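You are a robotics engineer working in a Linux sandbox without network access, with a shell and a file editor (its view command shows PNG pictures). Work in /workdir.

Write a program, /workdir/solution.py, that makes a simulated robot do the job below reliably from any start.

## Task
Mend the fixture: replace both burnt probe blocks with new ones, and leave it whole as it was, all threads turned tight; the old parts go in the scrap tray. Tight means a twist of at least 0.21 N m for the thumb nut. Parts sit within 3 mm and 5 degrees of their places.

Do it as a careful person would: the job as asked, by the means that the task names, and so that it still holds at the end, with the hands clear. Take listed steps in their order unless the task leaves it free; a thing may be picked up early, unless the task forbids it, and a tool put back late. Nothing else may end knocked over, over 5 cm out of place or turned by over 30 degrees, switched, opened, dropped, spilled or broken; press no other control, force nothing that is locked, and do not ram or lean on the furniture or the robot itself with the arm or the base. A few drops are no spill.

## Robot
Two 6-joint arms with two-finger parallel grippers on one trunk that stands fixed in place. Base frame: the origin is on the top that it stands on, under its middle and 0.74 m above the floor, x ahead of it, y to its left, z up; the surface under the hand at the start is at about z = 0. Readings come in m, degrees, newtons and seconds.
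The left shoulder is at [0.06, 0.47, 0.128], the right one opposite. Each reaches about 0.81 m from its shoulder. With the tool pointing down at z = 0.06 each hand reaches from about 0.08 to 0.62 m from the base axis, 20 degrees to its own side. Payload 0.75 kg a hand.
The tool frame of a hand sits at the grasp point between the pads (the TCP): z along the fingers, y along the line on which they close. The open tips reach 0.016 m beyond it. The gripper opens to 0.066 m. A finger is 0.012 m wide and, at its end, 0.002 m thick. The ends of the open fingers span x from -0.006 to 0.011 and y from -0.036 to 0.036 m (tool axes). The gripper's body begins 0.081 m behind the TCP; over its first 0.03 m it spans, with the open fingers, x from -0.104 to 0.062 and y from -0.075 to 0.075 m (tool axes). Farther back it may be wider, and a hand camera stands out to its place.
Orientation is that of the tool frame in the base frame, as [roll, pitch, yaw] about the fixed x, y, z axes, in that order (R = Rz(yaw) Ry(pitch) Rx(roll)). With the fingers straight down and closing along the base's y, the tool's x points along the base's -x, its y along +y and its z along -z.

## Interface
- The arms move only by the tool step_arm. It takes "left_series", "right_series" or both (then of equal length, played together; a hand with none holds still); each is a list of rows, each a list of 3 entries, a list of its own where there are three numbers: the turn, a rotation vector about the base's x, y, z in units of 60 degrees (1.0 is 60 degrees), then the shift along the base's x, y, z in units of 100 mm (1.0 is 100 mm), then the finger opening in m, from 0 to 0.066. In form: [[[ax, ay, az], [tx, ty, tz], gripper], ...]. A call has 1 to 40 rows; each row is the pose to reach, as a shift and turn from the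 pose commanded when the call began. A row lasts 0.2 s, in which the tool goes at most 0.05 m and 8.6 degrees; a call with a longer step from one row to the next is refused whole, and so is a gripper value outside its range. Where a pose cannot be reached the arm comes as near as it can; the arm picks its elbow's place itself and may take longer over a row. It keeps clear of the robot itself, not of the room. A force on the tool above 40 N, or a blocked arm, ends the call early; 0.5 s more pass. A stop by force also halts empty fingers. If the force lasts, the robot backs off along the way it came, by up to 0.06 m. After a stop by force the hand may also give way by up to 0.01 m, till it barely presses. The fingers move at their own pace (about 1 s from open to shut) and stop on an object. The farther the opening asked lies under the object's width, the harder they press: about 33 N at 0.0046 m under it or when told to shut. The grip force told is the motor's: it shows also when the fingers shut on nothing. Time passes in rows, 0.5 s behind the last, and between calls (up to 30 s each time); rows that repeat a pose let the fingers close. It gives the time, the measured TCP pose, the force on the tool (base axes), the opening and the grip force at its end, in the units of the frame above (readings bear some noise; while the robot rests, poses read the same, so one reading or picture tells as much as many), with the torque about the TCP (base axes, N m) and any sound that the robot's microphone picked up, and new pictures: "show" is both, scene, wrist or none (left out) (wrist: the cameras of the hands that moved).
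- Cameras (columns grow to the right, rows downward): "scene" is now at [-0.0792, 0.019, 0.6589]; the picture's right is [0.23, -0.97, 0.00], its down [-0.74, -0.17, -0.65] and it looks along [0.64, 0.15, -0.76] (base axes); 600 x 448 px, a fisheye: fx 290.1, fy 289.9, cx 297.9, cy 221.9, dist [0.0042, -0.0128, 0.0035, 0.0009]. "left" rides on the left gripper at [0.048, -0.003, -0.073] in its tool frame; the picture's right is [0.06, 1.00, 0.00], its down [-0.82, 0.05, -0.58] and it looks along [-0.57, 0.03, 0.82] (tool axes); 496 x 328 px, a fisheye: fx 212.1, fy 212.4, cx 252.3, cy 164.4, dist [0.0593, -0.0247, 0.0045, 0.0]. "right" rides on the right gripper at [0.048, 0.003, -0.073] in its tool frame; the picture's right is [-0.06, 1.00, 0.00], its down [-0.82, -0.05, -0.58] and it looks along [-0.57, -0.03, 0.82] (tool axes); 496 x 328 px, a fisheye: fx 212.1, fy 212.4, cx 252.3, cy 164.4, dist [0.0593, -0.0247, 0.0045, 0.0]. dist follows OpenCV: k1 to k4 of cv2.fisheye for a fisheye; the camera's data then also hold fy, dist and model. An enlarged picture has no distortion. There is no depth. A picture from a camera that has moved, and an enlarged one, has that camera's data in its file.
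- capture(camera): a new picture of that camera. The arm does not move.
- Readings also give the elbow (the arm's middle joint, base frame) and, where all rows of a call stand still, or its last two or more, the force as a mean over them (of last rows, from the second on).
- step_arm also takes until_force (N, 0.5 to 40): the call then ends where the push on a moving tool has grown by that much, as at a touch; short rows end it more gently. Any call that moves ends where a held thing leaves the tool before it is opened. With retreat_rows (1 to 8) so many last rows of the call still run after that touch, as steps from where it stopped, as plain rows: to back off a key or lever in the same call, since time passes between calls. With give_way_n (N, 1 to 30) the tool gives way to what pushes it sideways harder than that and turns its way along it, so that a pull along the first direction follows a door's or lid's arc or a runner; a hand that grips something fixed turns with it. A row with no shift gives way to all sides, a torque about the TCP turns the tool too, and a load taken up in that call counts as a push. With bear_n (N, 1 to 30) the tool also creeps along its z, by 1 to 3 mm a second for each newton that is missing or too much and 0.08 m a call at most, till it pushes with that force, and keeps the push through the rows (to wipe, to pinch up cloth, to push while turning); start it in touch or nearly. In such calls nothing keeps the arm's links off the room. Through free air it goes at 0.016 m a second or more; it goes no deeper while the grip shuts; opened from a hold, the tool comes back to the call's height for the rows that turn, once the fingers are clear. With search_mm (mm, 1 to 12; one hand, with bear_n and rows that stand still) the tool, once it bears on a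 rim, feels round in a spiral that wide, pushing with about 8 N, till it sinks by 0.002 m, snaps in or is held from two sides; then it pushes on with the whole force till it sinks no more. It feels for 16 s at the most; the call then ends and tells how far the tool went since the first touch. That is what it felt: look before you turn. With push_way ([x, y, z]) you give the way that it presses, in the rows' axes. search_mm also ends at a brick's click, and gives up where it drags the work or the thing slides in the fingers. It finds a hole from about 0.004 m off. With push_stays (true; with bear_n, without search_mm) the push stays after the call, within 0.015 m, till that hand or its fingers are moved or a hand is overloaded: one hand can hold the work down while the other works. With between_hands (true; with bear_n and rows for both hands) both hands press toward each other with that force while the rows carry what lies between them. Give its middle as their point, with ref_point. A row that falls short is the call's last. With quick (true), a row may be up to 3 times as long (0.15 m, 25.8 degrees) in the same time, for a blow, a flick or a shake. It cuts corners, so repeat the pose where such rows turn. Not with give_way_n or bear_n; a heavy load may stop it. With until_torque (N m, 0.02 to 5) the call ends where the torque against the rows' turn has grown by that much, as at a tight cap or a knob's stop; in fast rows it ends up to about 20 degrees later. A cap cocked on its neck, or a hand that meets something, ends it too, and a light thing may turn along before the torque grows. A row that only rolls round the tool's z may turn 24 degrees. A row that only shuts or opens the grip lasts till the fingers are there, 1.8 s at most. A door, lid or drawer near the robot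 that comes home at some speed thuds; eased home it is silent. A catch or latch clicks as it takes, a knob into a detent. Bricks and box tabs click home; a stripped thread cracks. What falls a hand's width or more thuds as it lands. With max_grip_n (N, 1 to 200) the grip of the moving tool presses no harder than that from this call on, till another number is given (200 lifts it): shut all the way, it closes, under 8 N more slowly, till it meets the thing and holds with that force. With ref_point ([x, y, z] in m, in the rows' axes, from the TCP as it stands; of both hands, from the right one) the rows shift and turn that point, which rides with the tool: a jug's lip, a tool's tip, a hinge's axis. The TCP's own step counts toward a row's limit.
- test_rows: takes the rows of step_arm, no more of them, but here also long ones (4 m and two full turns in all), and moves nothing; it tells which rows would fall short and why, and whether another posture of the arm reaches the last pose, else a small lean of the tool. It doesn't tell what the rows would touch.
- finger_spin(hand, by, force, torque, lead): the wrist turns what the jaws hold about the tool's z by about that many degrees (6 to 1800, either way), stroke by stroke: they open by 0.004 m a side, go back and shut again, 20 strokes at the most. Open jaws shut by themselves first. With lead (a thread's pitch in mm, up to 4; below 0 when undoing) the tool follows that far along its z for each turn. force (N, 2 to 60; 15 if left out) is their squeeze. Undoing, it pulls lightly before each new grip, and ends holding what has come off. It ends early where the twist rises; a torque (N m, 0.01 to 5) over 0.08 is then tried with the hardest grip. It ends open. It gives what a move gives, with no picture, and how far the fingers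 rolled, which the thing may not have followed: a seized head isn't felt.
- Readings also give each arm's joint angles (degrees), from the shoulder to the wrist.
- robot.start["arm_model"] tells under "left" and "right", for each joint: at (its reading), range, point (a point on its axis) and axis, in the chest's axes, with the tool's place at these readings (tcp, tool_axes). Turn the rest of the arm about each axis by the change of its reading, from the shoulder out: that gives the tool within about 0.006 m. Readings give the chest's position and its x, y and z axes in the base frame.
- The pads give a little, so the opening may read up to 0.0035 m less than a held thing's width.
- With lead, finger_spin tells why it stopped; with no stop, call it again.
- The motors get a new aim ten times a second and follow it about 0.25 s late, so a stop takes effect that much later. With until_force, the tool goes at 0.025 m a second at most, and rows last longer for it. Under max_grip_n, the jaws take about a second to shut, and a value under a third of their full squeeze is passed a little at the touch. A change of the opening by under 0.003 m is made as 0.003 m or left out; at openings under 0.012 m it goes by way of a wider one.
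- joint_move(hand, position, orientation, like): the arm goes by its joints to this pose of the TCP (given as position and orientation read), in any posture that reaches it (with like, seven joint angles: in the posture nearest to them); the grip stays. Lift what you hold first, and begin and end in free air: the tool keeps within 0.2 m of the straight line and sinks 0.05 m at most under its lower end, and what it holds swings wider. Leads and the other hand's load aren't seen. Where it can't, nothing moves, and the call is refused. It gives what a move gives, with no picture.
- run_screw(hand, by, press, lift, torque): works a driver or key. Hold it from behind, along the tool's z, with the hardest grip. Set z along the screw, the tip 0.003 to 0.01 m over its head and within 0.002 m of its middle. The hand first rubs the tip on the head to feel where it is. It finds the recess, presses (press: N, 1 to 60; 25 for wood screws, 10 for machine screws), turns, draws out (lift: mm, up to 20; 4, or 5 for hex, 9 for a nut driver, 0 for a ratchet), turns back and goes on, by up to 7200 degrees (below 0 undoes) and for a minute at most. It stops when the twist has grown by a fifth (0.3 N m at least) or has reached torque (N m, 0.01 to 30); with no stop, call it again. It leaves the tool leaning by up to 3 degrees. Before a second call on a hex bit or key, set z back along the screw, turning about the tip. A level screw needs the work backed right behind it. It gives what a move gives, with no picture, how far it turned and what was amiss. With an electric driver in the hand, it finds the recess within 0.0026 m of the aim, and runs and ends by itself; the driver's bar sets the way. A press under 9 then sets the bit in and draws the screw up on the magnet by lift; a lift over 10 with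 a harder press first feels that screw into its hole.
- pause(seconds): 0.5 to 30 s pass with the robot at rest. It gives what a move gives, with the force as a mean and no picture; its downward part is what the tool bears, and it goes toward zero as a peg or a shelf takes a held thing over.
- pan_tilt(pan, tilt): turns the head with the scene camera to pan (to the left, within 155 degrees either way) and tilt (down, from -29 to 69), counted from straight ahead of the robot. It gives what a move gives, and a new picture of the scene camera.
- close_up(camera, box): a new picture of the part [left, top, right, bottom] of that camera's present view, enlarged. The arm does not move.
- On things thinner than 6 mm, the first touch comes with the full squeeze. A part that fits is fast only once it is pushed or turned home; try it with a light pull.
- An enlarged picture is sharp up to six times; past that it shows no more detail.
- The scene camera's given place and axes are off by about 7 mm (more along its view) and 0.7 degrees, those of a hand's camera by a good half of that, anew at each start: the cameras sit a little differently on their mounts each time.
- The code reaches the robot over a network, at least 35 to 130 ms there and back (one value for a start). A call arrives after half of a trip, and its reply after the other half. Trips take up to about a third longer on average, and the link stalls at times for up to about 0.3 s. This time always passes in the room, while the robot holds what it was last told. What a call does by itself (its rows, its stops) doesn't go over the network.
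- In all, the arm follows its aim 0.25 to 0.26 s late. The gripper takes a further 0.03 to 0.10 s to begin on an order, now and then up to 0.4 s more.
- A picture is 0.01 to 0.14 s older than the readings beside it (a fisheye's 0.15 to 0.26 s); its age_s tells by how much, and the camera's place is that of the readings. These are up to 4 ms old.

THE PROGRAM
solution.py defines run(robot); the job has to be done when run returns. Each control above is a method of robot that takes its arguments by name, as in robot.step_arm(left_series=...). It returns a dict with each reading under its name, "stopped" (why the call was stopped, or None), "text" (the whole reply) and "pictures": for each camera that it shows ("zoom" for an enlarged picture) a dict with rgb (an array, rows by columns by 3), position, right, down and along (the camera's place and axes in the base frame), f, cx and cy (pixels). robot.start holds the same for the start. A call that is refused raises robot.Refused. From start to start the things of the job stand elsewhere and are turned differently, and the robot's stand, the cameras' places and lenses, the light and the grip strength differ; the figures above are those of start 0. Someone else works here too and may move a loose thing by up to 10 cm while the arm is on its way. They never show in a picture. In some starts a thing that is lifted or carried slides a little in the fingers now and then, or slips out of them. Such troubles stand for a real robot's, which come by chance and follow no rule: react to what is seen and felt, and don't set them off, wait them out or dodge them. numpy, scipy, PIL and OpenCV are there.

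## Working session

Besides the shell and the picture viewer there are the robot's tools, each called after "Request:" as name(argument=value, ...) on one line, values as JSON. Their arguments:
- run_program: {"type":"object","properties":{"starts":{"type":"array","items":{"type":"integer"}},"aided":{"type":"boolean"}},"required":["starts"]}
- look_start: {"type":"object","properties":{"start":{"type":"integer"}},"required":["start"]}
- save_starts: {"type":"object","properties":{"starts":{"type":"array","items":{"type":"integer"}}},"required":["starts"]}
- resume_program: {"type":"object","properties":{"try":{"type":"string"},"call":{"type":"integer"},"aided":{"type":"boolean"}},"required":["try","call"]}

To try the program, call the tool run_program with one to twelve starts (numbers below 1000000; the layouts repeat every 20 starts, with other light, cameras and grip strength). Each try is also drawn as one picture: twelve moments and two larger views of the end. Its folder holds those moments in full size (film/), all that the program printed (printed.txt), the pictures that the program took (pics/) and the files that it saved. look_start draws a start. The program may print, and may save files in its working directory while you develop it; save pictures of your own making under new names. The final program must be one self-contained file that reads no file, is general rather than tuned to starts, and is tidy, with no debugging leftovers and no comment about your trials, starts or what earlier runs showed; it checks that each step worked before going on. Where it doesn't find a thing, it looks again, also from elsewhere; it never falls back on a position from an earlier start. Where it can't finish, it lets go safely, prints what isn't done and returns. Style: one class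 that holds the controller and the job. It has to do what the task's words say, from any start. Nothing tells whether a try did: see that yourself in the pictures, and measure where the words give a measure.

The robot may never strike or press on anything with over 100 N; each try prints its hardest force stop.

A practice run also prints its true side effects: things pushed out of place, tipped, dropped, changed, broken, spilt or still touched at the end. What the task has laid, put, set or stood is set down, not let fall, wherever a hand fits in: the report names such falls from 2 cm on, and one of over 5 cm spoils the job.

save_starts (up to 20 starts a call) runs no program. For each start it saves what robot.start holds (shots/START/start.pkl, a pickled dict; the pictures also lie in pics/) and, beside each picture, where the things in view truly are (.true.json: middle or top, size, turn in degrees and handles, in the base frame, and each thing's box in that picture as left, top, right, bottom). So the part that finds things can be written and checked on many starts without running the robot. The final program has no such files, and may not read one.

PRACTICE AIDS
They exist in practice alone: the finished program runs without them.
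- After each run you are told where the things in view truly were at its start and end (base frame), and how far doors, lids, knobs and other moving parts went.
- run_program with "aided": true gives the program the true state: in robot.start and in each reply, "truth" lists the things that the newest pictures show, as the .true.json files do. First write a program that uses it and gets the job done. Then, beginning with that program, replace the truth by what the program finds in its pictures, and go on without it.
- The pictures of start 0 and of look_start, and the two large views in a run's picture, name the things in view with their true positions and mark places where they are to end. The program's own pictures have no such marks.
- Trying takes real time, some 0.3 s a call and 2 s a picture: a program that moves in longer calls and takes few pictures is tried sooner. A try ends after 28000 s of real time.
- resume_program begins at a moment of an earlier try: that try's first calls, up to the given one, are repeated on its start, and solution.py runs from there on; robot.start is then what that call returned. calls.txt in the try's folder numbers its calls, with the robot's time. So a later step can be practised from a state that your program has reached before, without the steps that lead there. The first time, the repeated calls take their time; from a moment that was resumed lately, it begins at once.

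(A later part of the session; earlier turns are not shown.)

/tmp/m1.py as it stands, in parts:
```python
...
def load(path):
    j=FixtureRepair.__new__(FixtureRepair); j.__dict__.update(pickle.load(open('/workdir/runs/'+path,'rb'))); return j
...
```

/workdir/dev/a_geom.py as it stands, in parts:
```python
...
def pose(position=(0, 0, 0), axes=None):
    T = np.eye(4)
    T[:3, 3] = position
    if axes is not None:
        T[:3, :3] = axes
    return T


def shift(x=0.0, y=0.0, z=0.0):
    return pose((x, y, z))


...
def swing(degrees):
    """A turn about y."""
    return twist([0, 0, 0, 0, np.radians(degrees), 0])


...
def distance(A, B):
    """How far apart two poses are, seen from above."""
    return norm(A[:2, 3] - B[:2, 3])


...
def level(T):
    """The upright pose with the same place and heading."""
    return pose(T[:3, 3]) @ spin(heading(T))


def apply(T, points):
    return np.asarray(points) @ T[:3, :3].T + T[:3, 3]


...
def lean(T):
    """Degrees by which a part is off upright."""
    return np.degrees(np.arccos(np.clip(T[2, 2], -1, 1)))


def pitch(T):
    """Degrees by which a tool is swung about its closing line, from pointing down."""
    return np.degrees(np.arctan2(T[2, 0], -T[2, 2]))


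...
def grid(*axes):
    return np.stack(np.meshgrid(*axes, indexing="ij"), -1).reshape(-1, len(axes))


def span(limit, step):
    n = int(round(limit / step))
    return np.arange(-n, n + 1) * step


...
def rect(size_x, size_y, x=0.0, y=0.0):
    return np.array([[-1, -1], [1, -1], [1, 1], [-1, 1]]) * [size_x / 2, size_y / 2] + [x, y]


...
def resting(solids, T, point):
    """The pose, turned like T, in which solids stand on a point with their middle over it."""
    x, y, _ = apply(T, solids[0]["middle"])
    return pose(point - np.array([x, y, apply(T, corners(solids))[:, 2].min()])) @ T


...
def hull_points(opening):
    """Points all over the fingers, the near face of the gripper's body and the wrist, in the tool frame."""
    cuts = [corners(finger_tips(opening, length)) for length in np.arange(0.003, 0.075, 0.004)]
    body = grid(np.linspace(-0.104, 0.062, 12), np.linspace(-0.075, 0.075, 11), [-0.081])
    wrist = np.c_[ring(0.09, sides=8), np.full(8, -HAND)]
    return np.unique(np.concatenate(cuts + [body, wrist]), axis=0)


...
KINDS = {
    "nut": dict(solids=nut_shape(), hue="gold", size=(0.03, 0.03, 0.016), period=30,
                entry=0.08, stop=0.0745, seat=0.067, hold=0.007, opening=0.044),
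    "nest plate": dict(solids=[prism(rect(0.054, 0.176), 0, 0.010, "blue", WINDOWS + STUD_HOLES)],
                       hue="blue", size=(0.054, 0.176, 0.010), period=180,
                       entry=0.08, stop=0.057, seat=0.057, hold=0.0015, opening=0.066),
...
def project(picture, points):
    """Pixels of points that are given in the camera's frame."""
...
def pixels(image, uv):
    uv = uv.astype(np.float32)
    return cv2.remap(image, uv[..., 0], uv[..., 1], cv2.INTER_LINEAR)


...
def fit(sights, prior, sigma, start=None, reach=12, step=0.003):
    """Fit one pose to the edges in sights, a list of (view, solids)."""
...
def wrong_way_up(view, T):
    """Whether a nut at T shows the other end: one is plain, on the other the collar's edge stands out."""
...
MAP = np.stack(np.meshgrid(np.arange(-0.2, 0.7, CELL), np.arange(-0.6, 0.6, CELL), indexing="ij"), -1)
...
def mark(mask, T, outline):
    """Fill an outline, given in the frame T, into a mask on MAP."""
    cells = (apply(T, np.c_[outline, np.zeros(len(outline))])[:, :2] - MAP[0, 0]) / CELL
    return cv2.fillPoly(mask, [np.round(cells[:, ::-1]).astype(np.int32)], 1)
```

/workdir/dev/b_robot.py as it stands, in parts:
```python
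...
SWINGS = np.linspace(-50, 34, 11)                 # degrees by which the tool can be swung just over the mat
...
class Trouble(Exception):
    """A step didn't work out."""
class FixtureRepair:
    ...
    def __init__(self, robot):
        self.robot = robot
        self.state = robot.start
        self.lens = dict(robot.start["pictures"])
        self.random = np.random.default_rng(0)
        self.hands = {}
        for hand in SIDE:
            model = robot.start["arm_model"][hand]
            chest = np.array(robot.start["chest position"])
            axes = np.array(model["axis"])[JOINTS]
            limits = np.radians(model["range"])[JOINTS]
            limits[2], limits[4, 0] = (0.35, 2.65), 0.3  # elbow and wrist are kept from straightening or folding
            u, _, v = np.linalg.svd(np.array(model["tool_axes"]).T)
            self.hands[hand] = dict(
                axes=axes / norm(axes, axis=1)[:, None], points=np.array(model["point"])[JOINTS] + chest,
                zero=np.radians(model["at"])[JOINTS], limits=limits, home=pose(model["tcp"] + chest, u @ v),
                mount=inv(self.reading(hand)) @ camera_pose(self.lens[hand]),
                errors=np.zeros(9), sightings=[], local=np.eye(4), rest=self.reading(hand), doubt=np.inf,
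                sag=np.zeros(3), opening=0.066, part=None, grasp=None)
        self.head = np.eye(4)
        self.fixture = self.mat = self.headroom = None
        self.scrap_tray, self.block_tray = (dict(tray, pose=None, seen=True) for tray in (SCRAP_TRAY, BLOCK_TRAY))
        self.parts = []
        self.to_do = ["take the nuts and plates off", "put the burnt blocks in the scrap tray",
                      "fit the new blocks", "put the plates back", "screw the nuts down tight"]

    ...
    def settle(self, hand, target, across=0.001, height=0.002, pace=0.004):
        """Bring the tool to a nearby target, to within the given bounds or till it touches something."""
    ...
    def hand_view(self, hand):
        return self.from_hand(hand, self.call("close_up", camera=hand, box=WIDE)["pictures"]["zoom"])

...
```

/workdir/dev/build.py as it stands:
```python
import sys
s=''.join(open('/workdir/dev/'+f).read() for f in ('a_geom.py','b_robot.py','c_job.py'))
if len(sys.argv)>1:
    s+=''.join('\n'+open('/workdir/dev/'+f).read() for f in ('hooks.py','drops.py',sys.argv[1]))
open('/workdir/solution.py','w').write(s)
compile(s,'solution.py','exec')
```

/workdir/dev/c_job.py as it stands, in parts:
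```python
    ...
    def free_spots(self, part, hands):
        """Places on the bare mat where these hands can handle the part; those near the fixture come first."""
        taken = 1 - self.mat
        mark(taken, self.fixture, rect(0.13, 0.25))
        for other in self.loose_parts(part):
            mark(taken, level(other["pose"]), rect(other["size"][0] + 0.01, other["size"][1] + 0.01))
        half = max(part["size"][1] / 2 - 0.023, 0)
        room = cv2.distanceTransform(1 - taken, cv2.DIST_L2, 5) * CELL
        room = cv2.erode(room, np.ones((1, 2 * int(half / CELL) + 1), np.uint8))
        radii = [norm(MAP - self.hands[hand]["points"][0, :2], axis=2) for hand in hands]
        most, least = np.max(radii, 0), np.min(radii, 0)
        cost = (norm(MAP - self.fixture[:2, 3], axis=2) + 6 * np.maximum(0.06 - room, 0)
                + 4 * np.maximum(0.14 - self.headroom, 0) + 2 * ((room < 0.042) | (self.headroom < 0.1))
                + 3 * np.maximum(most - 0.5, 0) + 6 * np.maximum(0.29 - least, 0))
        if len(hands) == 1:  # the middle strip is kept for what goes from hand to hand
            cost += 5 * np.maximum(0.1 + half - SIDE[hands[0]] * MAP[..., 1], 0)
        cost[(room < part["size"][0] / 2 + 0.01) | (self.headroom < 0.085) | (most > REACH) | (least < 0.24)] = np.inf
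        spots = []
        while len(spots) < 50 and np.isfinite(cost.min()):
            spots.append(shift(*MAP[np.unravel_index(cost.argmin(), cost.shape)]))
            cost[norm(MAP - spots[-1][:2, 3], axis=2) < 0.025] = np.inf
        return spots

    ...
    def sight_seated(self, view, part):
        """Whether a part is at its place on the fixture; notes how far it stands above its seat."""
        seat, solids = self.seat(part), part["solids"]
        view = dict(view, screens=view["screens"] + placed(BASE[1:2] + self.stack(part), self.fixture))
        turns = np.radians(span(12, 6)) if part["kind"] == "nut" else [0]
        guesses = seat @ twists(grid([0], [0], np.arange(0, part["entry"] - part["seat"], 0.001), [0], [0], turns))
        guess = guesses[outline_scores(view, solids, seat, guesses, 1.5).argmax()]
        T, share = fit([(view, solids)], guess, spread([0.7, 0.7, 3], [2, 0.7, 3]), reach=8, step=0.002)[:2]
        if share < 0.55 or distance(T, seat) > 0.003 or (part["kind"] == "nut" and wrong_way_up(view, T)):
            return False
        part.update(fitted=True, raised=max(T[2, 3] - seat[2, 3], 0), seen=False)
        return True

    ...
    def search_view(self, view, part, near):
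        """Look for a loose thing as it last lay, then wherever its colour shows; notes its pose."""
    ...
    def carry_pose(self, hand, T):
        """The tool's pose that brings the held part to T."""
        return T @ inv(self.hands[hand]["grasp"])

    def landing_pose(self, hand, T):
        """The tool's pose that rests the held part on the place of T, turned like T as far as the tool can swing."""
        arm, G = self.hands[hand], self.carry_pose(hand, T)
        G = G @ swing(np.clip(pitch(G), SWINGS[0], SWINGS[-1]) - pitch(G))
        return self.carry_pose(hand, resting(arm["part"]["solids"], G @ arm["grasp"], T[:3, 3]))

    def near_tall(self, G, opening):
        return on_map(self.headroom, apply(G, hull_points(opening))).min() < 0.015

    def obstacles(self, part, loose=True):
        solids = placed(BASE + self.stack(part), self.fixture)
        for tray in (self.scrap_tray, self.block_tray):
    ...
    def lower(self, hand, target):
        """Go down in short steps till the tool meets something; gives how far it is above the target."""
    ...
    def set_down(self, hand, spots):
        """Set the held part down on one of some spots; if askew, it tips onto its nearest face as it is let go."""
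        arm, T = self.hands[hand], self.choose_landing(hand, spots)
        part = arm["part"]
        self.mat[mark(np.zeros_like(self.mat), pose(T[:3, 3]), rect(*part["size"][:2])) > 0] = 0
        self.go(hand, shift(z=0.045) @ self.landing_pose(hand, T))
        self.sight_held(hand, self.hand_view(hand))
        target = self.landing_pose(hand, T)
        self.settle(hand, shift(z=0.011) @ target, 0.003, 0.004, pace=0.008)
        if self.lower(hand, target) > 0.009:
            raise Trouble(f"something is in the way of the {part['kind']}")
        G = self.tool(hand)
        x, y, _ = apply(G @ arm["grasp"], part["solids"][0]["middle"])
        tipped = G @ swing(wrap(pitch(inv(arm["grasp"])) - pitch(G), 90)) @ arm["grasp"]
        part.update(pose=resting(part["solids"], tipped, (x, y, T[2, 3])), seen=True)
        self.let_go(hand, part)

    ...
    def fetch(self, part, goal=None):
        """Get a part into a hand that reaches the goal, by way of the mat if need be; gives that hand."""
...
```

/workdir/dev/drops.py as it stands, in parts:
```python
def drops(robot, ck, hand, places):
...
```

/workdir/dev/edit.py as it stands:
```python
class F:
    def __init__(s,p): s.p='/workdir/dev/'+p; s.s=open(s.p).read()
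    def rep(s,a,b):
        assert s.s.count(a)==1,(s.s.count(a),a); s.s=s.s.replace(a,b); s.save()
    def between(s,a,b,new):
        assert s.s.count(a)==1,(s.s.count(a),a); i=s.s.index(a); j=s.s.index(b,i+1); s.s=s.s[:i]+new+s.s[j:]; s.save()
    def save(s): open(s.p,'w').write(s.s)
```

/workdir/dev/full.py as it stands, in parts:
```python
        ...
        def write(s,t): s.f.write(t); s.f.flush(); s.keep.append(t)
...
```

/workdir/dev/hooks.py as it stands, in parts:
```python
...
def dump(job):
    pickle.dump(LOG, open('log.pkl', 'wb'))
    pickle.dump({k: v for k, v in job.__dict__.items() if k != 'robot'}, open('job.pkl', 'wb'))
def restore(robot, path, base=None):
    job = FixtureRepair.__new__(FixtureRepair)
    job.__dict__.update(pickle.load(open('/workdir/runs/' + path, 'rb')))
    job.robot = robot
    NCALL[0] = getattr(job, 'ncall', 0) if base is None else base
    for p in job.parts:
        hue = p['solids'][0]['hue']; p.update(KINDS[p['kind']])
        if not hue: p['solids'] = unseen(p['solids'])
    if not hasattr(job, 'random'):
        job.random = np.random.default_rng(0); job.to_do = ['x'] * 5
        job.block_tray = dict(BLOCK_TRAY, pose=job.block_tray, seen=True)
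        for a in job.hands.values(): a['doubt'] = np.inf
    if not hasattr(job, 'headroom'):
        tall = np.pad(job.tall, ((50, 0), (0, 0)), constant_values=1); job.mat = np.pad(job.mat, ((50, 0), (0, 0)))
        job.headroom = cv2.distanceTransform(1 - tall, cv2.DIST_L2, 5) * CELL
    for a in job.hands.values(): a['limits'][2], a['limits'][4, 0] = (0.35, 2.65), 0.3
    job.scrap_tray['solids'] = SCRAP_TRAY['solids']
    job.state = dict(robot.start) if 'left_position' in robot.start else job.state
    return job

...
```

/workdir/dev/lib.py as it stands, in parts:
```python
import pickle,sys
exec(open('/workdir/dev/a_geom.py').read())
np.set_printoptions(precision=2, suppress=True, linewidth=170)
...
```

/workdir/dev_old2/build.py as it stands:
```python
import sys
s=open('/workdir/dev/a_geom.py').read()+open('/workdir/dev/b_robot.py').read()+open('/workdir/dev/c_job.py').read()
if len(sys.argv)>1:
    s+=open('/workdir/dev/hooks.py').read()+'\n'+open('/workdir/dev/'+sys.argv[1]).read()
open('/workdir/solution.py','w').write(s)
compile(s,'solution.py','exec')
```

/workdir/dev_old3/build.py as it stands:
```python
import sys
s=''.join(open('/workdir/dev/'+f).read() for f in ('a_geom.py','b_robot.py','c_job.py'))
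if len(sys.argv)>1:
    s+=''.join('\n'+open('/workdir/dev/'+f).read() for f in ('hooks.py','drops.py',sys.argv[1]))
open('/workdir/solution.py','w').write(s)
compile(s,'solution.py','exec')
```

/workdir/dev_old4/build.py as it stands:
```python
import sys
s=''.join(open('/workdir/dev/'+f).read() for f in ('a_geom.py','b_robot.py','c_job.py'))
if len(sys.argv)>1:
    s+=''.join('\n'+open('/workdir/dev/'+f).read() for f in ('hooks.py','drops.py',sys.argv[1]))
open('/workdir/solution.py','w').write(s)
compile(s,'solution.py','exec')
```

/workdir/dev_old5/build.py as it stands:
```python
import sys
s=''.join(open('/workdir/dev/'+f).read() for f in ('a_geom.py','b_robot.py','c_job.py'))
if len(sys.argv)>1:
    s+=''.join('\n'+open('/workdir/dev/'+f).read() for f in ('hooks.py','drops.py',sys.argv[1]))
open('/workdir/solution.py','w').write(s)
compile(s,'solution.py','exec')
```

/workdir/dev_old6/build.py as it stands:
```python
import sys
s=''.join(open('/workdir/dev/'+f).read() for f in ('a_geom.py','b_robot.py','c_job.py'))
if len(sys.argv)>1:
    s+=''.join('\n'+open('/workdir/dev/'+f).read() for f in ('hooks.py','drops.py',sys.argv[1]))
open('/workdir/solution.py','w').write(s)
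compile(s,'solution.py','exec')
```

```bash
cd /workdir/dev; python3 - <<'E'
from edit import F
f=F('b_robot.py')
f.rep('''        self.parts = []
''','''        self.parts = []
        self.snags = []  # spots on which a part couldn't be set down
''')
f=F('c_job.py')
f.rep('''        if len(hands) == 1:  # the middle''','''        for snag in self.snags:
            cost += norm(MAP - snag[:2, 3], axis=2) < 0.06
        if len(hands) == 1:  # the middle''')
f.rep('''        self.mat[mark(np.zeros_like(self.mat), pose(T[:3, 3]), rect(*part["size"][:2])) > 0] = 0
''','')
f.rep('''        target = self.landing_pose(hand, T)
        self.settle(hand, shift(z=0.011) @ target, 0.003, 0.004, pace=0.008)
        if self.lower(hand, target) > 0.009:
            raise Trouble(f"something is in the way of the {part['kind']}")
''','''        target = self.landing_pose(hand, T)
        self.snags.append(T)
        self.settle(hand, shift(z=0.011) @ target, 0.003, 0.004, pace=0.008)
        if self.lower(hand, target) > 0.009:
            raise Trouble(f"something is in the way of the {part['kind']}")
        self.snags.pop()
''')
f.between('''    def landing_pose(self''','''    def near_tall''','''    def landing_pose(self, hand, T):
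        """The tool's pose that rests the held part on the place of T, or the finger tips if they reach lower.

        The part is turned like T, as far as the tool can swing.
        """
        part, grasp, G = self.hands[hand]["part"], self.hands[hand]["grasp"], self.carry_pose(hand, T)
        G = G @ swing(np.clip(pitch(G), SWINGS[0], SWINGS[-1]) - pitch(G))
        G = self.carry_pose(hand, resting(part["solids"], G @ grasp, T[:3, 3]))
        return shift(z=max(T[2, 3] - apply(G, hull_points(part["opening"]))[:, 2].min(), 0)) @ G

''')
f.rep('''        if share < 0.55 or distance(T, seat) > 0.003 or (part["kind"] == "nut" and wrong_way_up(view, T)):
''','''        least = 0.75 if "plate" in part["kind"] else 0.55  # a plate that hangs askew still fits at one end
        if share < least or distance(T, seat) > 0.003 or (part["kind"] == "nut" and wrong_way_up(view, T)):
''')
f=F('hooks.py')
f.rep("    job.scrap_tray['solids']","    job.snags = getattr(job, 'snags', [])\n    job.scrap_tray['solids']")
E
cat drops.py; cat x17.py; cd ..; ls runs/041_start90/ck | sort -n | xargs
```

```text
def drops(robot, ck, hand, places):
    import contextlib, traceback
    j=restore(robot,ck); part=j.hands[hand]['part']; out=[]
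    f=open('log.txt','w')
    try:
      with contextlib.redirect_stdout(f):
        for k,(x,y,z,turn,sw) in enumerate(places):
            G=j.carry_pose(hand,j.handy(hand,j.fixture@shift(x,y,z)@spin(turn)))@swing(sw)
            j.go(hand,G)
            j.hands[hand]['part']=None; j.grip(hand,.066)
            part.update(pose=shift(*j.tool(hand)[:2,3]),seen=False,fitted=False)
            checkpoint(j,f'DROP {k}'); n0=NCALL[0]; t0=j.state['time_s']; got=[]
            def step(p):
                if not got: got.append(0); raise Trouble('dropped')
                out.append(f"   found {show(j.where(p))[:3]} lean {lean(j.where(p)):.0f} head {heading(j.where(p)):.0f}")
                j.survey(); return j.fetch(p, j.fixture)
            hand=j.attempt(step,part,tries=4)
            out.append(f'drop {k} [{n0}] recovered after {NCALL[0]-n0} calls {j.state["time_s"]-t0:.0f}s')
    except Exception: out.append(traceback.format_exc()[-500:])
    finally: f.close(); dump(j); print('\n'.join(out))
def run(robot):
    drops(robot,'036_start51/ck/286.pkl','right',[(.04,-.05,.1,0,0),(-0.025,-.225,.1,20,0),(.0,-.034,.1,25,0),(.055,-.03,.1,-15,0),(.0,-.07,.11,0,0),(-0.15,-.305,.06,0,0),(0.01,0.0,.11,0,0),(-.035,-0.03,.1,0,0)])
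31.pkl 51.pkl 70.pkl 81.pkl 82.pkl 97.pkl 115.pkl 126.pkl 127.pkl 142.pkl 155.pkl 156.pkl 169.pkl 173.pkl 176.pkl 191.pkl
```

```bash
cd /workdir; python3 - <<'E'
s=open('dev/drops.py').read()
s=s.replace("def drops(robot, ck, hand, places):","def drops(robot, ck, hand, places, pre=None):").replace("        for k,(x,y,z,turn,sw) in","        if pre: hand=pre(j,hand,part); out.append('pre ok')\n        for k,(x,y,z,turn,sw) in").replace("tries=4","tries=6")
open('dev/drops.py','w').write(s)
E
cat > dev/x18.py <<'E'
def pre(j,hand,part):
    j.set_down(hand,j.free_spots(part,[hand]))
    print('seen',j.search_view(j.hand_view(hand),part,part['pose']))
    return j.fetch(part,j.fixture)
def run(robot):
    drops(robot,'041_start90/ck/191.pkl','left',[(.003,.002,.1,0,0),(0,.02,.11,5,0),(.03,.03,.11,15,0),(0,.1,.11,0,0),(.05,.17,.11,0,0),(.08,.27,.11,0,0),(.06,0,.11,0,0),(.01,-.03,.11,-8,0)],pre)
E
python3 dev/build.py x18.py
```

```text
(no output)
```

Request:
resume_program(try="041_start90", call=191)

```text
start 90: the program ran to its end; ended at 1191 s after 390 calls; force stops 0; side effects: none; picture: runs/042_start90/film.png
truly, at the start (base frame, m): probe block middle [0.169, -0.248, 0.023], turned -103.0 degrees; probe block middle [0.125, 0.05, 0.049], turned -90.0 degrees; probe block middle [0.155, -0.306, 0.023], turned -103.0 degrees; guide plate middle [0.125, 0.05, 0.053], turned -90.0 degrees; nest plate middle [0.125, 0.05, 0.063], turned -90.0 degrees; thumb nut middle [0.125, 0.12, 0.075], turned -90.0 degrees; thumb nut middle [0.125, -0.02, 0.075], turned -90.0 degrees; burnt probe block middle [0.125, 0.084, 0.049], turned -90.0 degrees; burnt probe block middle [0.125, 0.016, 0.049], turned -90.0 degrees; scrap tray inside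 top [0.205, 0.32, 0.004], turned -90.0 degrees; leaflet middle [0.427, -0.005, 0.133], turned -80.0 degrees; block tray middle [0.162, -0.277, 0.008], turned -103.0 degrees; scrap tray middle [0.205, 0.32, 0.013], turned -90.0 degrees
truly, at the end (base frame, m): probe block middle [0.169, -0.248, 0.023], turned -103.0 degrees; probe block middle [0.125, 0.05, 0.049], turned -90.0 degrees; probe block middle [0.155, -0.306, 0.023], turned -103.0 degrees; guide plate middle [0.143, 0.011, 0.06], turned -119.0 degrees; nest plate middle [0.345, 0.36, 0.006], turned -91.0 degrees; thumb nut middle [-0.033, 0.188, 0.008], turned 173.0 degrees; thumb nut middle [0.147, -0.137, 0.008], turned -132.0 degrees; burnt probe block middle [0.125, 0.084, 0.049], turned -90.0 degrees; burnt probe block middle [0.125, 0.016, 0.049], turned -89.0 degrees; scrap tray inside top [0.206, 0.32, 0.004], turned -91.0 degrees; leaflet middle [0.427, -0.005, 0.133], turned -80.0 degrees; block tray middle [0.162, -0.277, 0.008], turned -103.0 degrees; scrap tray middle [0.206, 0.32, 0.013], turned -91.0 degrees
pre ok
   found [238.9   62.54   1.6 ] lean 0 head 2
drop 0 [221] recovered after 25 calls 48s
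   found [240.14  68.16   1.18] lean 0 head -1
   found [238.24  72.24  -0.06] lean 0 head -0
drop 1 [249] recovered after 52 calls 100s
   found [224.99  92.86  21.02] lean 13 head 51
drop 2 [304] recovered after 54 calls 109s
   found [123.81 156.02  41.29] lean 26 head -2
drop 3 [362] recovered after 44 calls 89s
   found [179.   295.96  21.62] lean 10 head -32
drop 4 [410] recovered after 43 calls 87s
   found [200.23 327.38  27.56] lean 0 head 1
drop 5 [456] recovered after 20 calls 40s
   found [226.05  52.03   1.51] lean 0 head 173
drop 6 [481] recovered after 27 calls 54s
   found [135.59  17.68  52.29] lean 49 head -30
   found [133.09  21.39  58.75] lean 50 head -29
   found [132.91  21.66  58.93] lean 50 head -29
   found [133.14  21.43  58.83] lean 50 head -29
   found [133.22  21.38  58.74] lean 50 head -29
Traceback (most recent call last):
  File "solution.py", line 1817, in drops
    hand=j.attempt(step,part,tries=6)
  File "solution.py", line 1621, in attempt
    raise Trouble(f"a step failed {tries} times")
<run_path>.Trouble: a step failed 6 times
```

```bash
cd /workdir; grep -n "Trouble\|DROP\|drag" runs/042_start90/log.txt | cut -c1-120; cat > /tmp/vm.py <<'E'
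import sys,pickle,cv2,numpy as np,os
fs=sys.argv[1:]; ims=[]
for f in fs:
    im=cv2.resize(pickle.load(open(f,'rb'))[0]['rgb'],(400,400),interpolation=cv2.INTER_AREA)[...,::-1].copy()
    cv2.putText(im,os.path.basename(f),(4,14),0,.5,(0,255,255)); ims.append(im)
while len(ims)%4: ims.append(ims[0]*0)
cv2.imwrite('/tmp/m.png',np.vstack([np.hstack(ims[i:i+4]) for i in range(0,len(ims),4)]))
E
ls runs/042_start90/views | sort -n | xargs
```

```text
17:== [221] t=522.5 DROP 0
18:Trouble: dropped.
35:== [249] t=574.9 DROP 1
36:Trouble: dropped.
53:Trouble: the guide plate left the fingers.
70:== [304] t=680.2 DROP 2
71:Trouble: dropped.
110:== [362] t=797.4 DROP 3
111:Trouble: dropped.
142:== [410] t=895.0 DROP 4
143:Trouble: dropped.
169:== [456] t=987.7 DROP 5
170:Trouble: dropped.
183:== [481] t=1035.3 DROP 6
184:Trouble: dropped.
203:== [511] t=1093.6 DROP 7
204:Trouble: dropped.
219:Trouble: the fingers have no room at the guide plate.
231:Trouble: the fingers have no room at the guide plate.
243:Trouble: the fingers have no room at the guide plate.
255:Trouble: the fingers have no room at the guide plate.
267:Trouble: the fingers have no room at the guide plate.
204_guide.pkl 207_guide.pkl 229_guide.pkl 236_guide.pkl 257_guide.pkl 265_guide.pkl 283_guide.pkl 291_guide.pkl 312_guide.pkl 318_guide.pkl 326_guide.pkl 349_guide.pkl 368_guide.pkl 375_guide.pkl 397_guide.pkl 416_guide.pkl 423_guide.pkl 444_guide.pkl 462_guide.pkl 467_guide.pkl 489_guide.pkl 497_guide.pkl 519_guide.pkl 526_guide.pkl 533_guide.pkl 540_guide.pkl 547_guide.pkl 553_guide.pkl 560_guide.pkl 567_guide.pkl 574_guide.pkl 581_guide.pkl
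```

```bash
cd /workdir/runs/042_start90/views; python3 /tmp/vm.py 207* 236* 318* 375* 423* 497* 519* 526*
```

```text
(no output)
```

View /tmp/m.png

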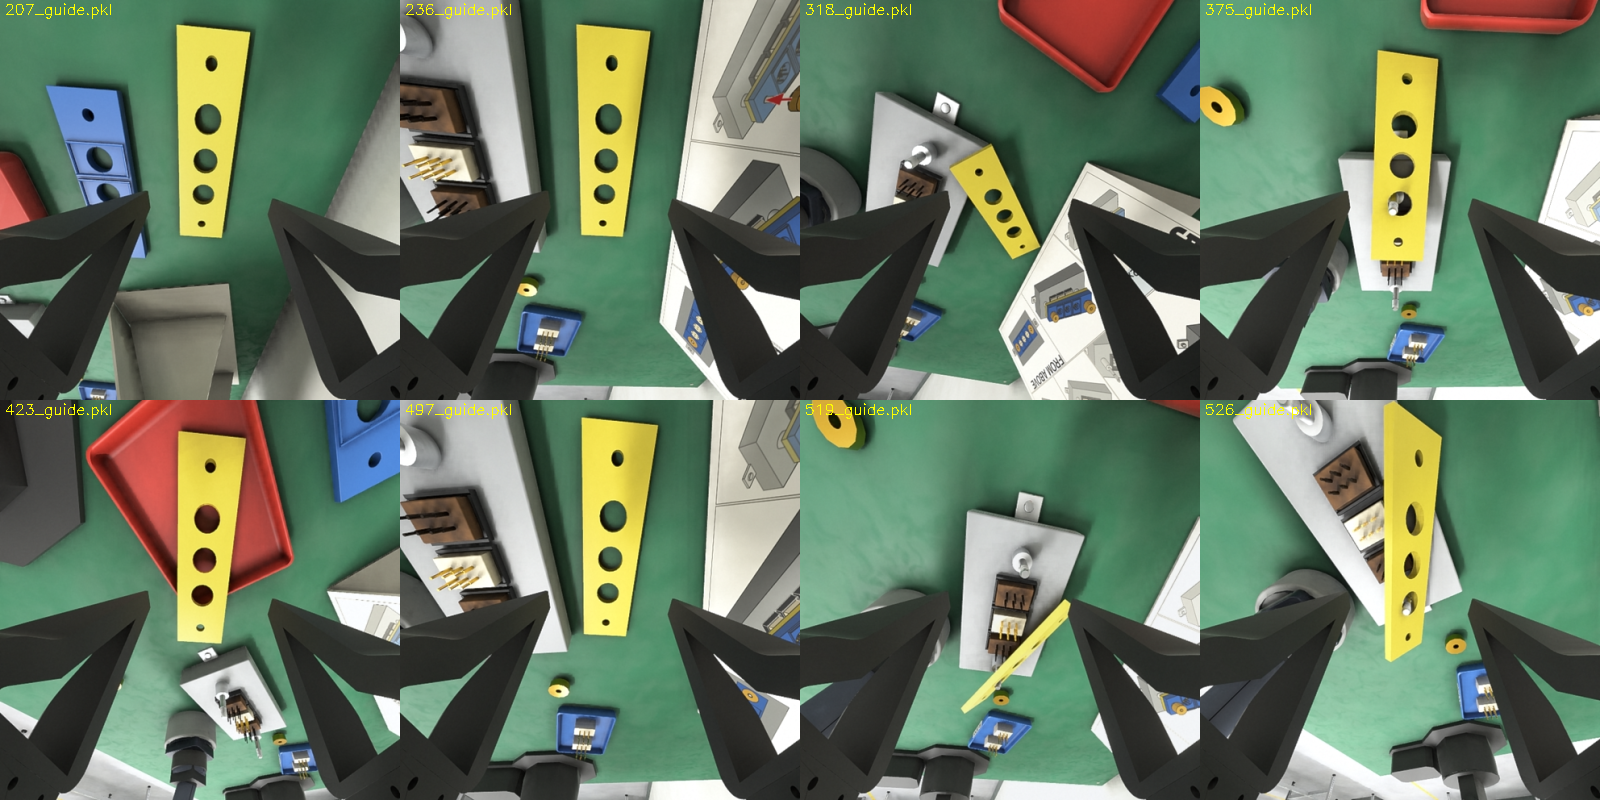

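```bash
cd /workdir; cat > /tmp/slips.py <<'E'
import pickle,numpy as np,glob,sys,re
np.set_printoptions(precision=0,suppress=True)
for d in sorted(sum([glob.glob(f'/workdir/runs/{r}_start*') for r in sys.argv[1:]],[])):
    lines=open(d+'/log.txt').read().split('\n'); L=None
    m=[l for l in lines if 'find_fixture [' in l]
    if not m: continue
    fx=np.array(re.search(r'find_fixture \[([^\]]*)\]',m[0]).group(1).split(),float)[:2]
    for i,l in enumerate(lines):
        if l.startswith('Trouble') and 'left the fingers' in l:
            L=L or pickle.load(open(d+'/log.pkl','rb'))
            prev=[x for x in lines[:i] if x.startswith('==')][-1]
            n0=int(re.search(r'\[(\d+)\]',prev).group(1)); h='left' if "'left'" in prev else 'right'
            k=n0
            while L[k][2].get(h+'_grip_width',1)>0.02 and not L[k][2].get('stopped') and k<n0+30: k+=1
            nxt=[x for x in lines[i:] if re.search(r'(search_view|sight_seated) .* True',x)]
            land=re.sub(r'^ *\[\d+\] \w+ ','',nxt[0]) if nxt else ''
            mm=re.search(r'\[([^\]]*)\]',land)
            if mm: land=str(np.array(mm.group(1).split(),float)-[*fx,0])+land[mm.end():]
            print(d[-11:],l[13:-18],prev.split()[3],'+',k+1-n0,'dt %.1f'%(L[k][2]['time_s']-L[n0-1][2]['time_s']),'at',np.array(L[k][2][h+'_position'])*1000-[*fx,0],(L[k][2]['stopped'] or '')[11:17],'->',land)
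E
python3 /tmp/slips.py 029 030 031 036 040 041
```

```text
029_start35 nut unscrew + 2 dt 3.4 at [-107.  -82.   71.] row 4  -> [-124. -110.   -7.] lean 0 heading 154
029_start37 nut unscrew + 2 dt 3.7 at [-39. 187.  73.] row 4  -> [-56. 216.  -4.] lean 0 heading -158
030_start40 guide plate set_aside + 12 dt 28.2 at [-7.  7. 88.] row 12 -> [-3.  4. 49.] lean 0 heading -179
031_start23 nut unscrew + 1 dt 2.5 at [-106. -168.  128.] row 6  -> [-116. -204.   -4.] lean 0 heading 179
031_start31 nut pick_up + 1 dt 2.1 at [  43. -183.  121.] row 6  -> [   6. -213.   -8.] lean 0 heading 41
036_start55 nut straddle + 17 dt 61.6 at [  6. -85. 123.] row 6  -> [ -3. -69.  72.] lean 57 heading -11
036_start55 guide plate pick_up + 8 dt 22.0 at [  5. -11.  98.] row 17 -> [ 0.  2. 49.] lean 0 heading 0Traceback (most recent call last):
  File "/tmp/slips.py", line 19, in <module>
    print(d[-11:],l[13:-18],prev.split()[3],'+',k+1-n0,'dt %.1f'%(L[k][2]['time_s']-L[n0-1][2]['time_s']),'at',np.array(L[k][2][h+'_position'])*1000-[*fx,0],(L[k][2]['stopped'] or '')[11:17],'->',land)
                                                                                    ~~~~~~~~~~^^^^^^^^^^
KeyError: 'time_s'
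```

```bash
cd /workdir; sed -i "s/,'dt %.1f'%(L\[k\]\[2\]\['time_s'\]-L\[n0-1\]\[2\]\['time_s'\])//" /tmp/slips.py; python3 /tmp/slips.py 036 040 041
```

```text
036_start55 nut straddle + 17 at [  6. -85. 123.] row 6  -> [ -3. -69.  72.] lean 57 heading -11
036_start55 guide plate pick_up + 8 at [  5. -11.  98.] row 17 -> [ 0.  2. 49.] lean 0 heading 0
036_start57 nest plate put_back + 15 at [ 106. -236.   47.] row 8  -> [  95. -242.   -0.] lean 0 heading -180
036_start60 nest plate take_off + 2 at [136. -51. 131.] row 6  -> [126. -57.  -2.] lean 0 heading 0
040_start72 guide plate pick_up + 3 at [ -4.   1. 129.] row 11 -> [ 99. -82.  20.] lean 21 heading 140
040_start72 nest plate pick_up + 1 at [-222. -127.  105.] row 5  -> [-213. -133.    1.] lean 0 heading -1
040_start76 guide plate pick_up + 15 at [-93. -20. 125.]  -> [-93.  -8.   6.] lean 7 heading -10
040_start83 nest plate pick_up + 1 at [-201. -169.   96.] row 4  -> [-192. -184.    2.] lean 0 heading 1
040_start86 nest plate pick_up + 1 at [ 240. -274.  120.] row 6  -> [ 250. -282.   -0.] lean 0 heading -0
041_start90 guide plate take_off + 1 at [  7. -12. 131.] row 6  -> guide plate True raised 11.6
041_start98 burnt block take_off + 4 at [-121.   95.   76.] row 1  -> [-121.   96.   -3.] lean 0 heading -1
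041_start98 nut put_back + 15 at [-124.   -8.   43.] row 6  -> [-125.   -6.   -1.] lean 0 heading 24
```

```bash
cd /workdir; grep -h "take_off.*nest" runs/041_start91/log.txt runs/041_start92/log.txt; cat > dev/x19.py <<'E'
def run(robot):
    drops(robot,'041_start91/ck/141.pkl','right',[(.006,-.004,.115,0,0),(.012,-.01,.115,0,0),(-.008,.005,.1,2,0),(.02,-.03,.115,0,0),(-.02,-.02,.115,5,0),(.035,-.02,.115,0,0),(.005,-.04,.115,0,0),(-.005,-.08,.115,0,0),(.003,.003,.115,0,0),(-.04,-.05,.115,0,0),(.06,-.04,.115,0,0),(.01,0,.09,0,0)])
E
```

```text
== [133] t=328.0 take_off ['right', 'nest plate'] -> 
== [136] t=343.1 take_off ['right', 'nest plate'] -> 
```

```bash
cd /workdir; sed -i 's#ck/141#ck/133#' dev/x19.py; python3 dev/build.py x19.py
```

```text
(no output)
```

Request:
resume_program(try="041_start91", call=133)

```text
start 91: the program ran to its end; ended at 710 s after 190 calls; force stops 0; side effects: none; picture: runs/043_start91/film.png
truly, at the start (base frame, m): probe block middle [0.156, -0.232, 0.023], turned -61.0 degrees; probe block middle [0.225, 0.0, 0.049], turned -90.0 degrees; probe block middle [0.185, -0.284, 0.023], turned -61.0 degrees; guide plate middle [0.225, 0.0, 0.053], turned -90.0 degrees; nest plate middle [0.225, 0.0, 0.063], turned -90.0 degrees; thumb nut middle [0.225, 0.07, 0.075], turned -90.0 degrees; thumb nut middle [0.225, -0.07, 0.075], turned -90.0 degrees; burnt probe block middle [0.225, 0.034, 0.049], turned -90.0 degrees; burnt probe block middle [0.225, -0.034, 0.049], turned -90.0 degrees; scrap tray inside top [0.305, 0.27, 0.004], turned -90.0 degrees; leaflet middle [0.498, -0.006, 0.133], turned -91.0 degrees; block tray middle [0.171, -0.258, 0.008], turned -61.0 degrees; scrap tray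 middle [0.305, 0.27, 0.013], turned -90.0 degrees
truly, at the end (base frame, m): probe block middle [0.156, -0.232, 0.023], turned -61.0 degrees; probe block middle [0.225, 0.0, 0.049], turned -90.0 degrees; probe block middle [0.185, -0.284, 0.023], turned -61.0 degrees; guide plate middle [0.225, 0.0, 0.053], turned -90.0 degrees; nest plate middle [0.342, -0.017, 0.006], turned -94.0 degrees; thumb nut middle [0.189, 0.191, 0.008], turned -130.0 degrees; thumb nut middle [0.259, -0.186, 0.008], turned -136.0 degrees; burnt probe block middle [0.225, 0.034, 0.049], turned -90.0 degrees; burnt probe block middle [0.225, -0.034, 0.049], turned -90.0 degrees; scrap tray inside top [0.305, 0.27, 0.004], turned -90.0 degrees; leaflet middle [0.498, -0.006, 0.133], turned -91.0 degrees; scrap tray middle [0.305, 0.27, 0.013], turned -90.0 degrees; block tray middle [0.171, -0.258, 0.008], turned -61.0 degrees
   found [326.93 -16.98   0.22] lean 0 head 2
drop 0 [136] recovered after 39 calls 84s
   found [341.88 -38.16   2.18] lean 0 head 170
drop 1 [178] recovered after 23 calls 45s
   found [149.43   1.58  12.81] lean 0 head -0
   found [123.05  -1.92   4.48] lean 0 head -2
   found [123.02  -2.05   4.67] lean 0 head -2
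drop 2 [205] recovered after 74 calls 143s
   found [335.43 -23.45   0.19] lean 0 head 174
drop 3 [282] recovered after 40 calls 86s
 line 833, in rise
    self.lift(hand, min(z - now[2, 3] + 0.004, 0.2), 6)
    ~~~~~~~~~^^^^^^^^^^^^^^^^^^^^^^^^^^^^^^^^^^^^^^^^^^
  File "solution.py", line 826, in lift
    self.play(hand, np.outer(np.arange(1, rows + 1) / rows, [0, 0, height, 0, 0, 0]))
    ~~~~~~~~~^^^^^^^^^^^^^^^^^^^^^^^^^^^^^^^^^^^^^^^^^^^^^^^^^^^^^^^^^^^^^^^^^^^^^^^^
  File "solution.py", line 716, in play
    raise Trouble(f"the {arm['part']['kind']} left the fingers")
<run_path>.Trouble: the nest plate left the fingers
```

```bash
cd /workdir/runs/043_start91; grep -n "Trouble\|DROP\|drag" log.txt | cut -c1-100 | xargs -d'\n' -n4; cd views; ls | sort -n | xargs; python3 /tmp/vm.py $(ls | sort -n | awk 'NR%2==0' | head -8)
```

```text
1:== [136] t=333.0 DROP 0 2:Trouble: dropped. 17:== [162] t=385.6 drag ['right', 'nest plate'] ->  25:== [178] t=422.1 DROP 1
26:Trouble: dropped. 43:== [205] t=473.4 DROP 2 44:Trouble: dropped. 68:Trouble: a pose is out of reach.
81:Trouble: a pose is out of reach. 97:== [282] t=622.0 DROP 3 98:Trouble: dropped. 113:== [308] t=675.8 drag ['right', 'nest plate'] -> 
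143_nest .pkl 150_nest .pkl 166_nest .pkl 185_nest .pkl 191_nest .pkl 214_nest .pkl 220_nest .pkl 228_nest .pkl 244_nest .pkl 251_nest .pkl 263_nest .pkl 270_nest .pkl 288_nest .pkl 295_nest .pkl 312_nest .pklTraceback (most recent call last):
  File "/tmp/vm.py", line 4, in <module>
    im=cv2.resize(pickle.load(open(f,'rb'))[0]['rgb'],(400,400),interpolation=cv2.INTER_AREA)[...,::-1].copy()
                              ~~~~^^^^^^^^
FileNotFoundError: [Errno 2] No such file or directory: '150_nest'
```

View /tmp/m.png

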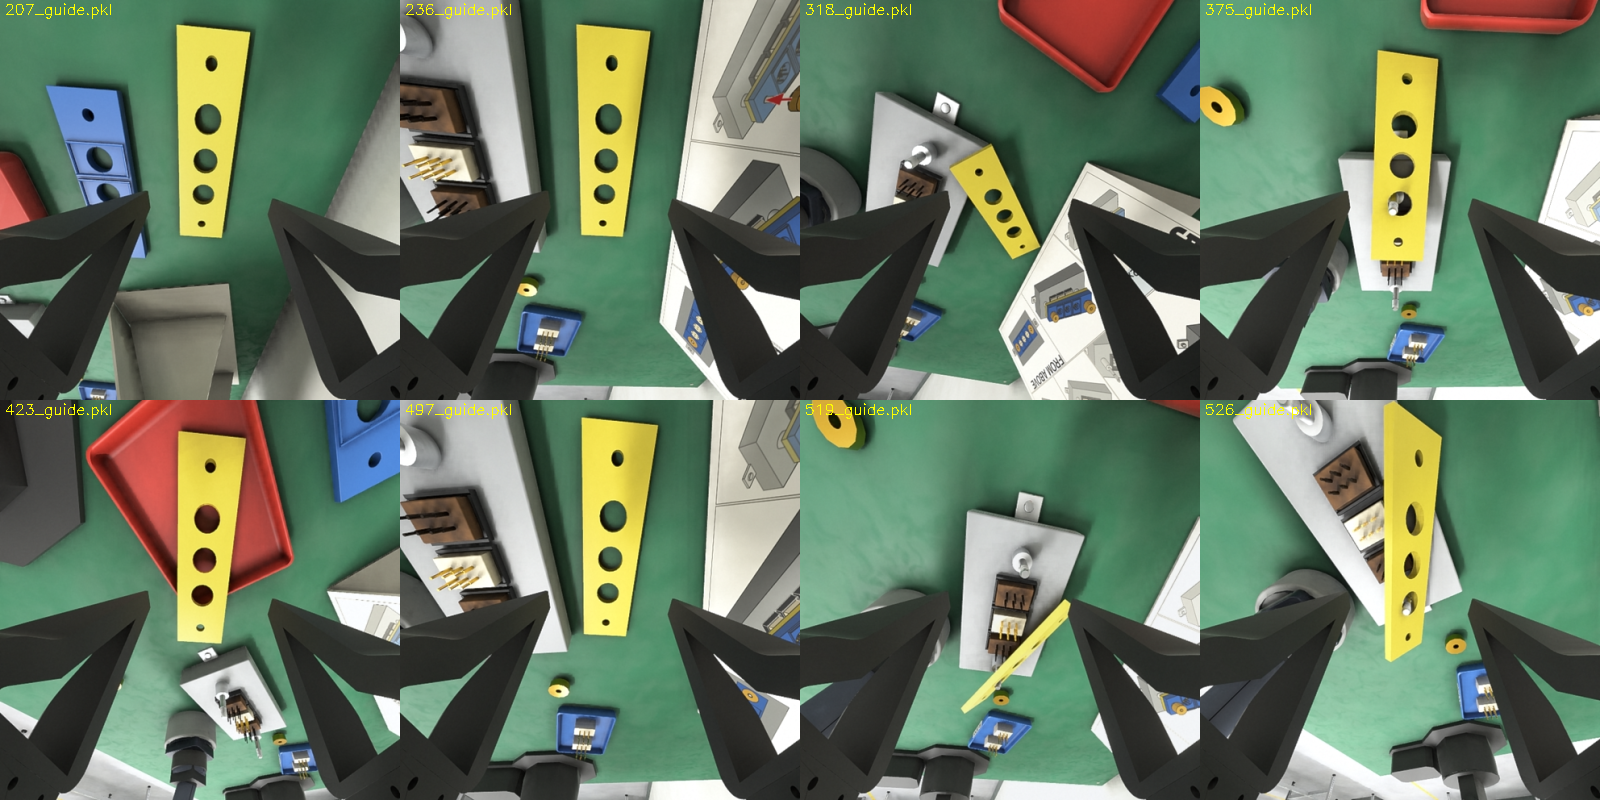

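```bash
cd /workdir/runs/043_start91/views; python3 /tmp/vm.py 150* 191* 214* 220* 228* 251* 295* 312*; sed -n 44,96p ../log.txt | grep -v "sight_fixture\|sight_seated" | cut -c1-140
```

```text
Trouble: dropped.
== [210] t=479.6 free_hands [] -> 
   [214] fit#19 sight_loose share 0.38 d [ 0.06  0.49  0.36 -0.03  0.01 -0.16] [152.  17.  -4.] lean 0 merit 0.32
   [214] fit#20 sight_loose share 0.36 d [-0.01  0.82  0.07 -0.05  0.02  0.01] [152.  18.  -4.] lean 2 merit 0.30
   [214] search_view nest plate False [231.18  11.75   0.  ] lean 0 heading -0
   [220] fit#25 sight_loose share 0.97 d [-0.05  0.41  0.48  0.76  0.59  0.  ] [149.   2.  13.] lean 1 merit 0.87
   [220] fit#26 sight_loose share 1.00 d [ 0.07 -0.34  0.41 -0.13 -0.19  0.02] [149.   2.  13.] lean 7 merit 0.90
   [220] search_view nest plate True [149.43   1.58  12.81] lean 0 heading -0
== [220] t=499.1 look_for ['nest plate'] -> 
   [228] fit#27 sight_loose share 0.89 d [ 2.    6.74 -8.31 -1.07  0.06 -0.33] [154.  -1.   4.] lean 1 merit 0.78
   [228] search_view nest plate True [154.45  -0.69   4.49] lean 0 heading -1
   [228] choose_grasp None
   [231] t=523.9 settle right n=2 ok=True miss [-1.15 -1.07 -0.47 -0.31  0.11  0.13]
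   [235] lower -4.7 lag 5.7
   [236] step_arm: right hand out of reach, approached as far as the arm can: row 11 (row 11: the arm would meet the robot's body; short by 
Trouble: a pose is out of reach.
== [241] t=547.9 free_hands [] -> 
   [244] fit#31 sight_loose share 0.95 d [-10.34   1.11  -0.01  -0.32   0.31  -9.28] [123.  -2.   4.] lean 0 merit 0.85
   [244] search_view nest plate True [123.05  -1.92   4.48] lean 0 heading -2
== [244] t=550.9 look_for ['nest plate'] -> 
   [251] fit#32 sight_loose share 0.98 d [-0.08  0.63 -0.87 -0.21  0.26  0.01] [124.  -1.   4.] lean 0 merit 0.87
   [251] search_view nest plate True [123.99  -1.29   3.61] lean 0 heading -2
   [251] choose_grasp [124.11   2.41  21.11] pitch 0 heading 88 roll 0 need 0 (0.066, True)
   [254] step_arm: right hand out of reach, approached as far as the arm can: row 3 (row 3: the arm would meet the robot's body; short by 0.
Trouble: a pose is out of reach.
== [260] t=575.4 free_hands [] -> 
   [263] fit#36 sight_loose share 1.00 d [ 0.06 -0.76  1.06 -0.27  0.18 -0.03] [123.  -2.   5.] lean 0 merit 0.89
   [263] search_view nest plate True [123.02  -2.05   4.67] lean 0 heading -2
== [263] t=579.2 look_for ['nest plate'] -> 
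   [270] fit#37 sight_loose share 0.99 d [-0.09  1.39 -1.41 -0.13  0.21  0.1 ] [124.  -2.   3.] lean 0 merit 0.87
   [270] search_view nest plate True [123.98  -1.66   3.26] lean 0 heading -2
   [270] choose_grasp [124.1    2.04  20.76] pitch 0 heading 88 roll 0 need 0 (0.066, True)
   [273] t=600.9 settle right n=2 ok=True miss [-0.47 -0.03 -2.04 -0.1   0.08  0.1 ]
   [274] fit#38 sight_loose share 0.95 d [-0.71 -1.44  0.94 -0.09  0.56 -0.04] [124.  -2.   4.] lean 1 merit 0.81
   [276] t=609.9 settle right n=2 ok=True miss [ 0.08 -0.22 -0.7  -0.11 -0.11  0.15]
== [279] t=616.5 pick_up ['right', 'nest plate'] -> True
```

View /tmp/m.png

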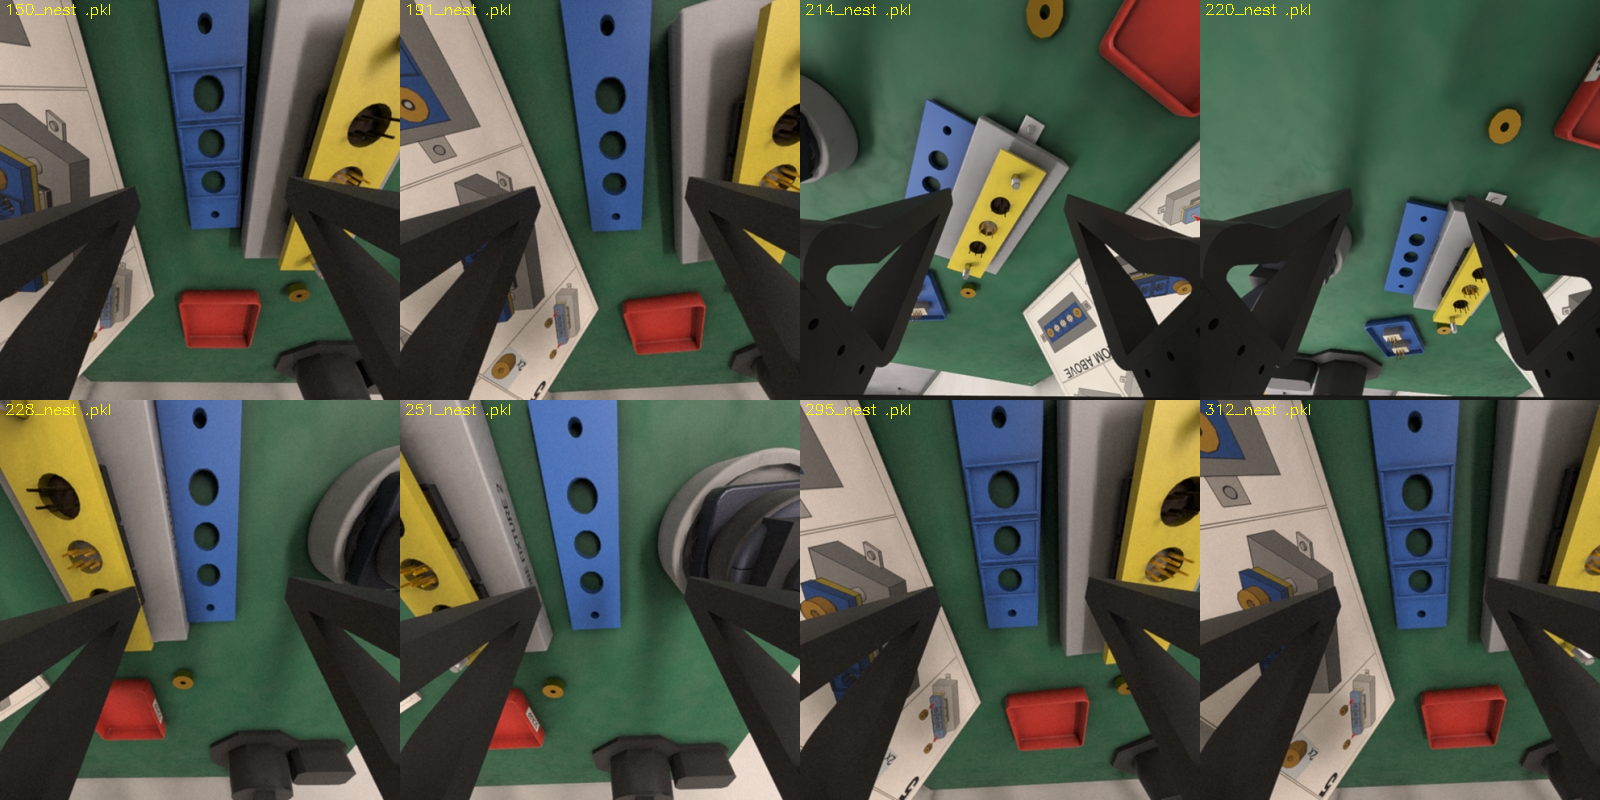

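```bash
cd /workdir
cat > /tmp/rib0.py <<'E'
import sys,pickle,glob,re,numpy as np
exec(open('/workdir/dev/a_geom.py').read())
out=[]
for d in sorted(sum([glob.glob(f'/workdir/runs/{r}_start*') for r in ('031','036','040','041','043')],[])):
    lines=open(d+'/log.txt').read().split('\n')
    for i,l in enumerate(lines):
        if re.match(r"==.*pick_up .*nest",l):
            f=[x for x in lines[:i] if 'sight_loose share' in x][-1]
            n=int(re.search(r'fit#(\d+)',f).group(1))
            sights,prior,sigma,start,reach,step=pickle.load(open(f'{d}/fits/{n:03d}.pkl','rb'))
            view=sights[0][0]
            T=fit([(view,KINDS['nest plate']['solids'])],prior,sigma,start,reach,step).pose
            out.append((d[-11:]+l[3:9],view,level(T) if lean(T)<4 else T))
pickle.dump(out,open('/tmp/ribs.pkl','wb')); print(len(out))
g=grid(span(.07,.00025),span(.03,.00025),[.008]); g=g[:,[1,0,2]].reshape(561,241,3)
ims=[]
for name,v,T in out[:3]+out[-5:]:
    im=pixels(v['rgb'],project(v,apply(inv(v['camera'])@T,g)))[...,::-1].copy(); cv2.putText(im,name,(2,12),0,.4,(0,255,255)); ims.append(im)
cv2.imwrite('/tmp/m.png',np.hstack(ims))
E
python3 /tmp/rib0.py
```

```text
53
```

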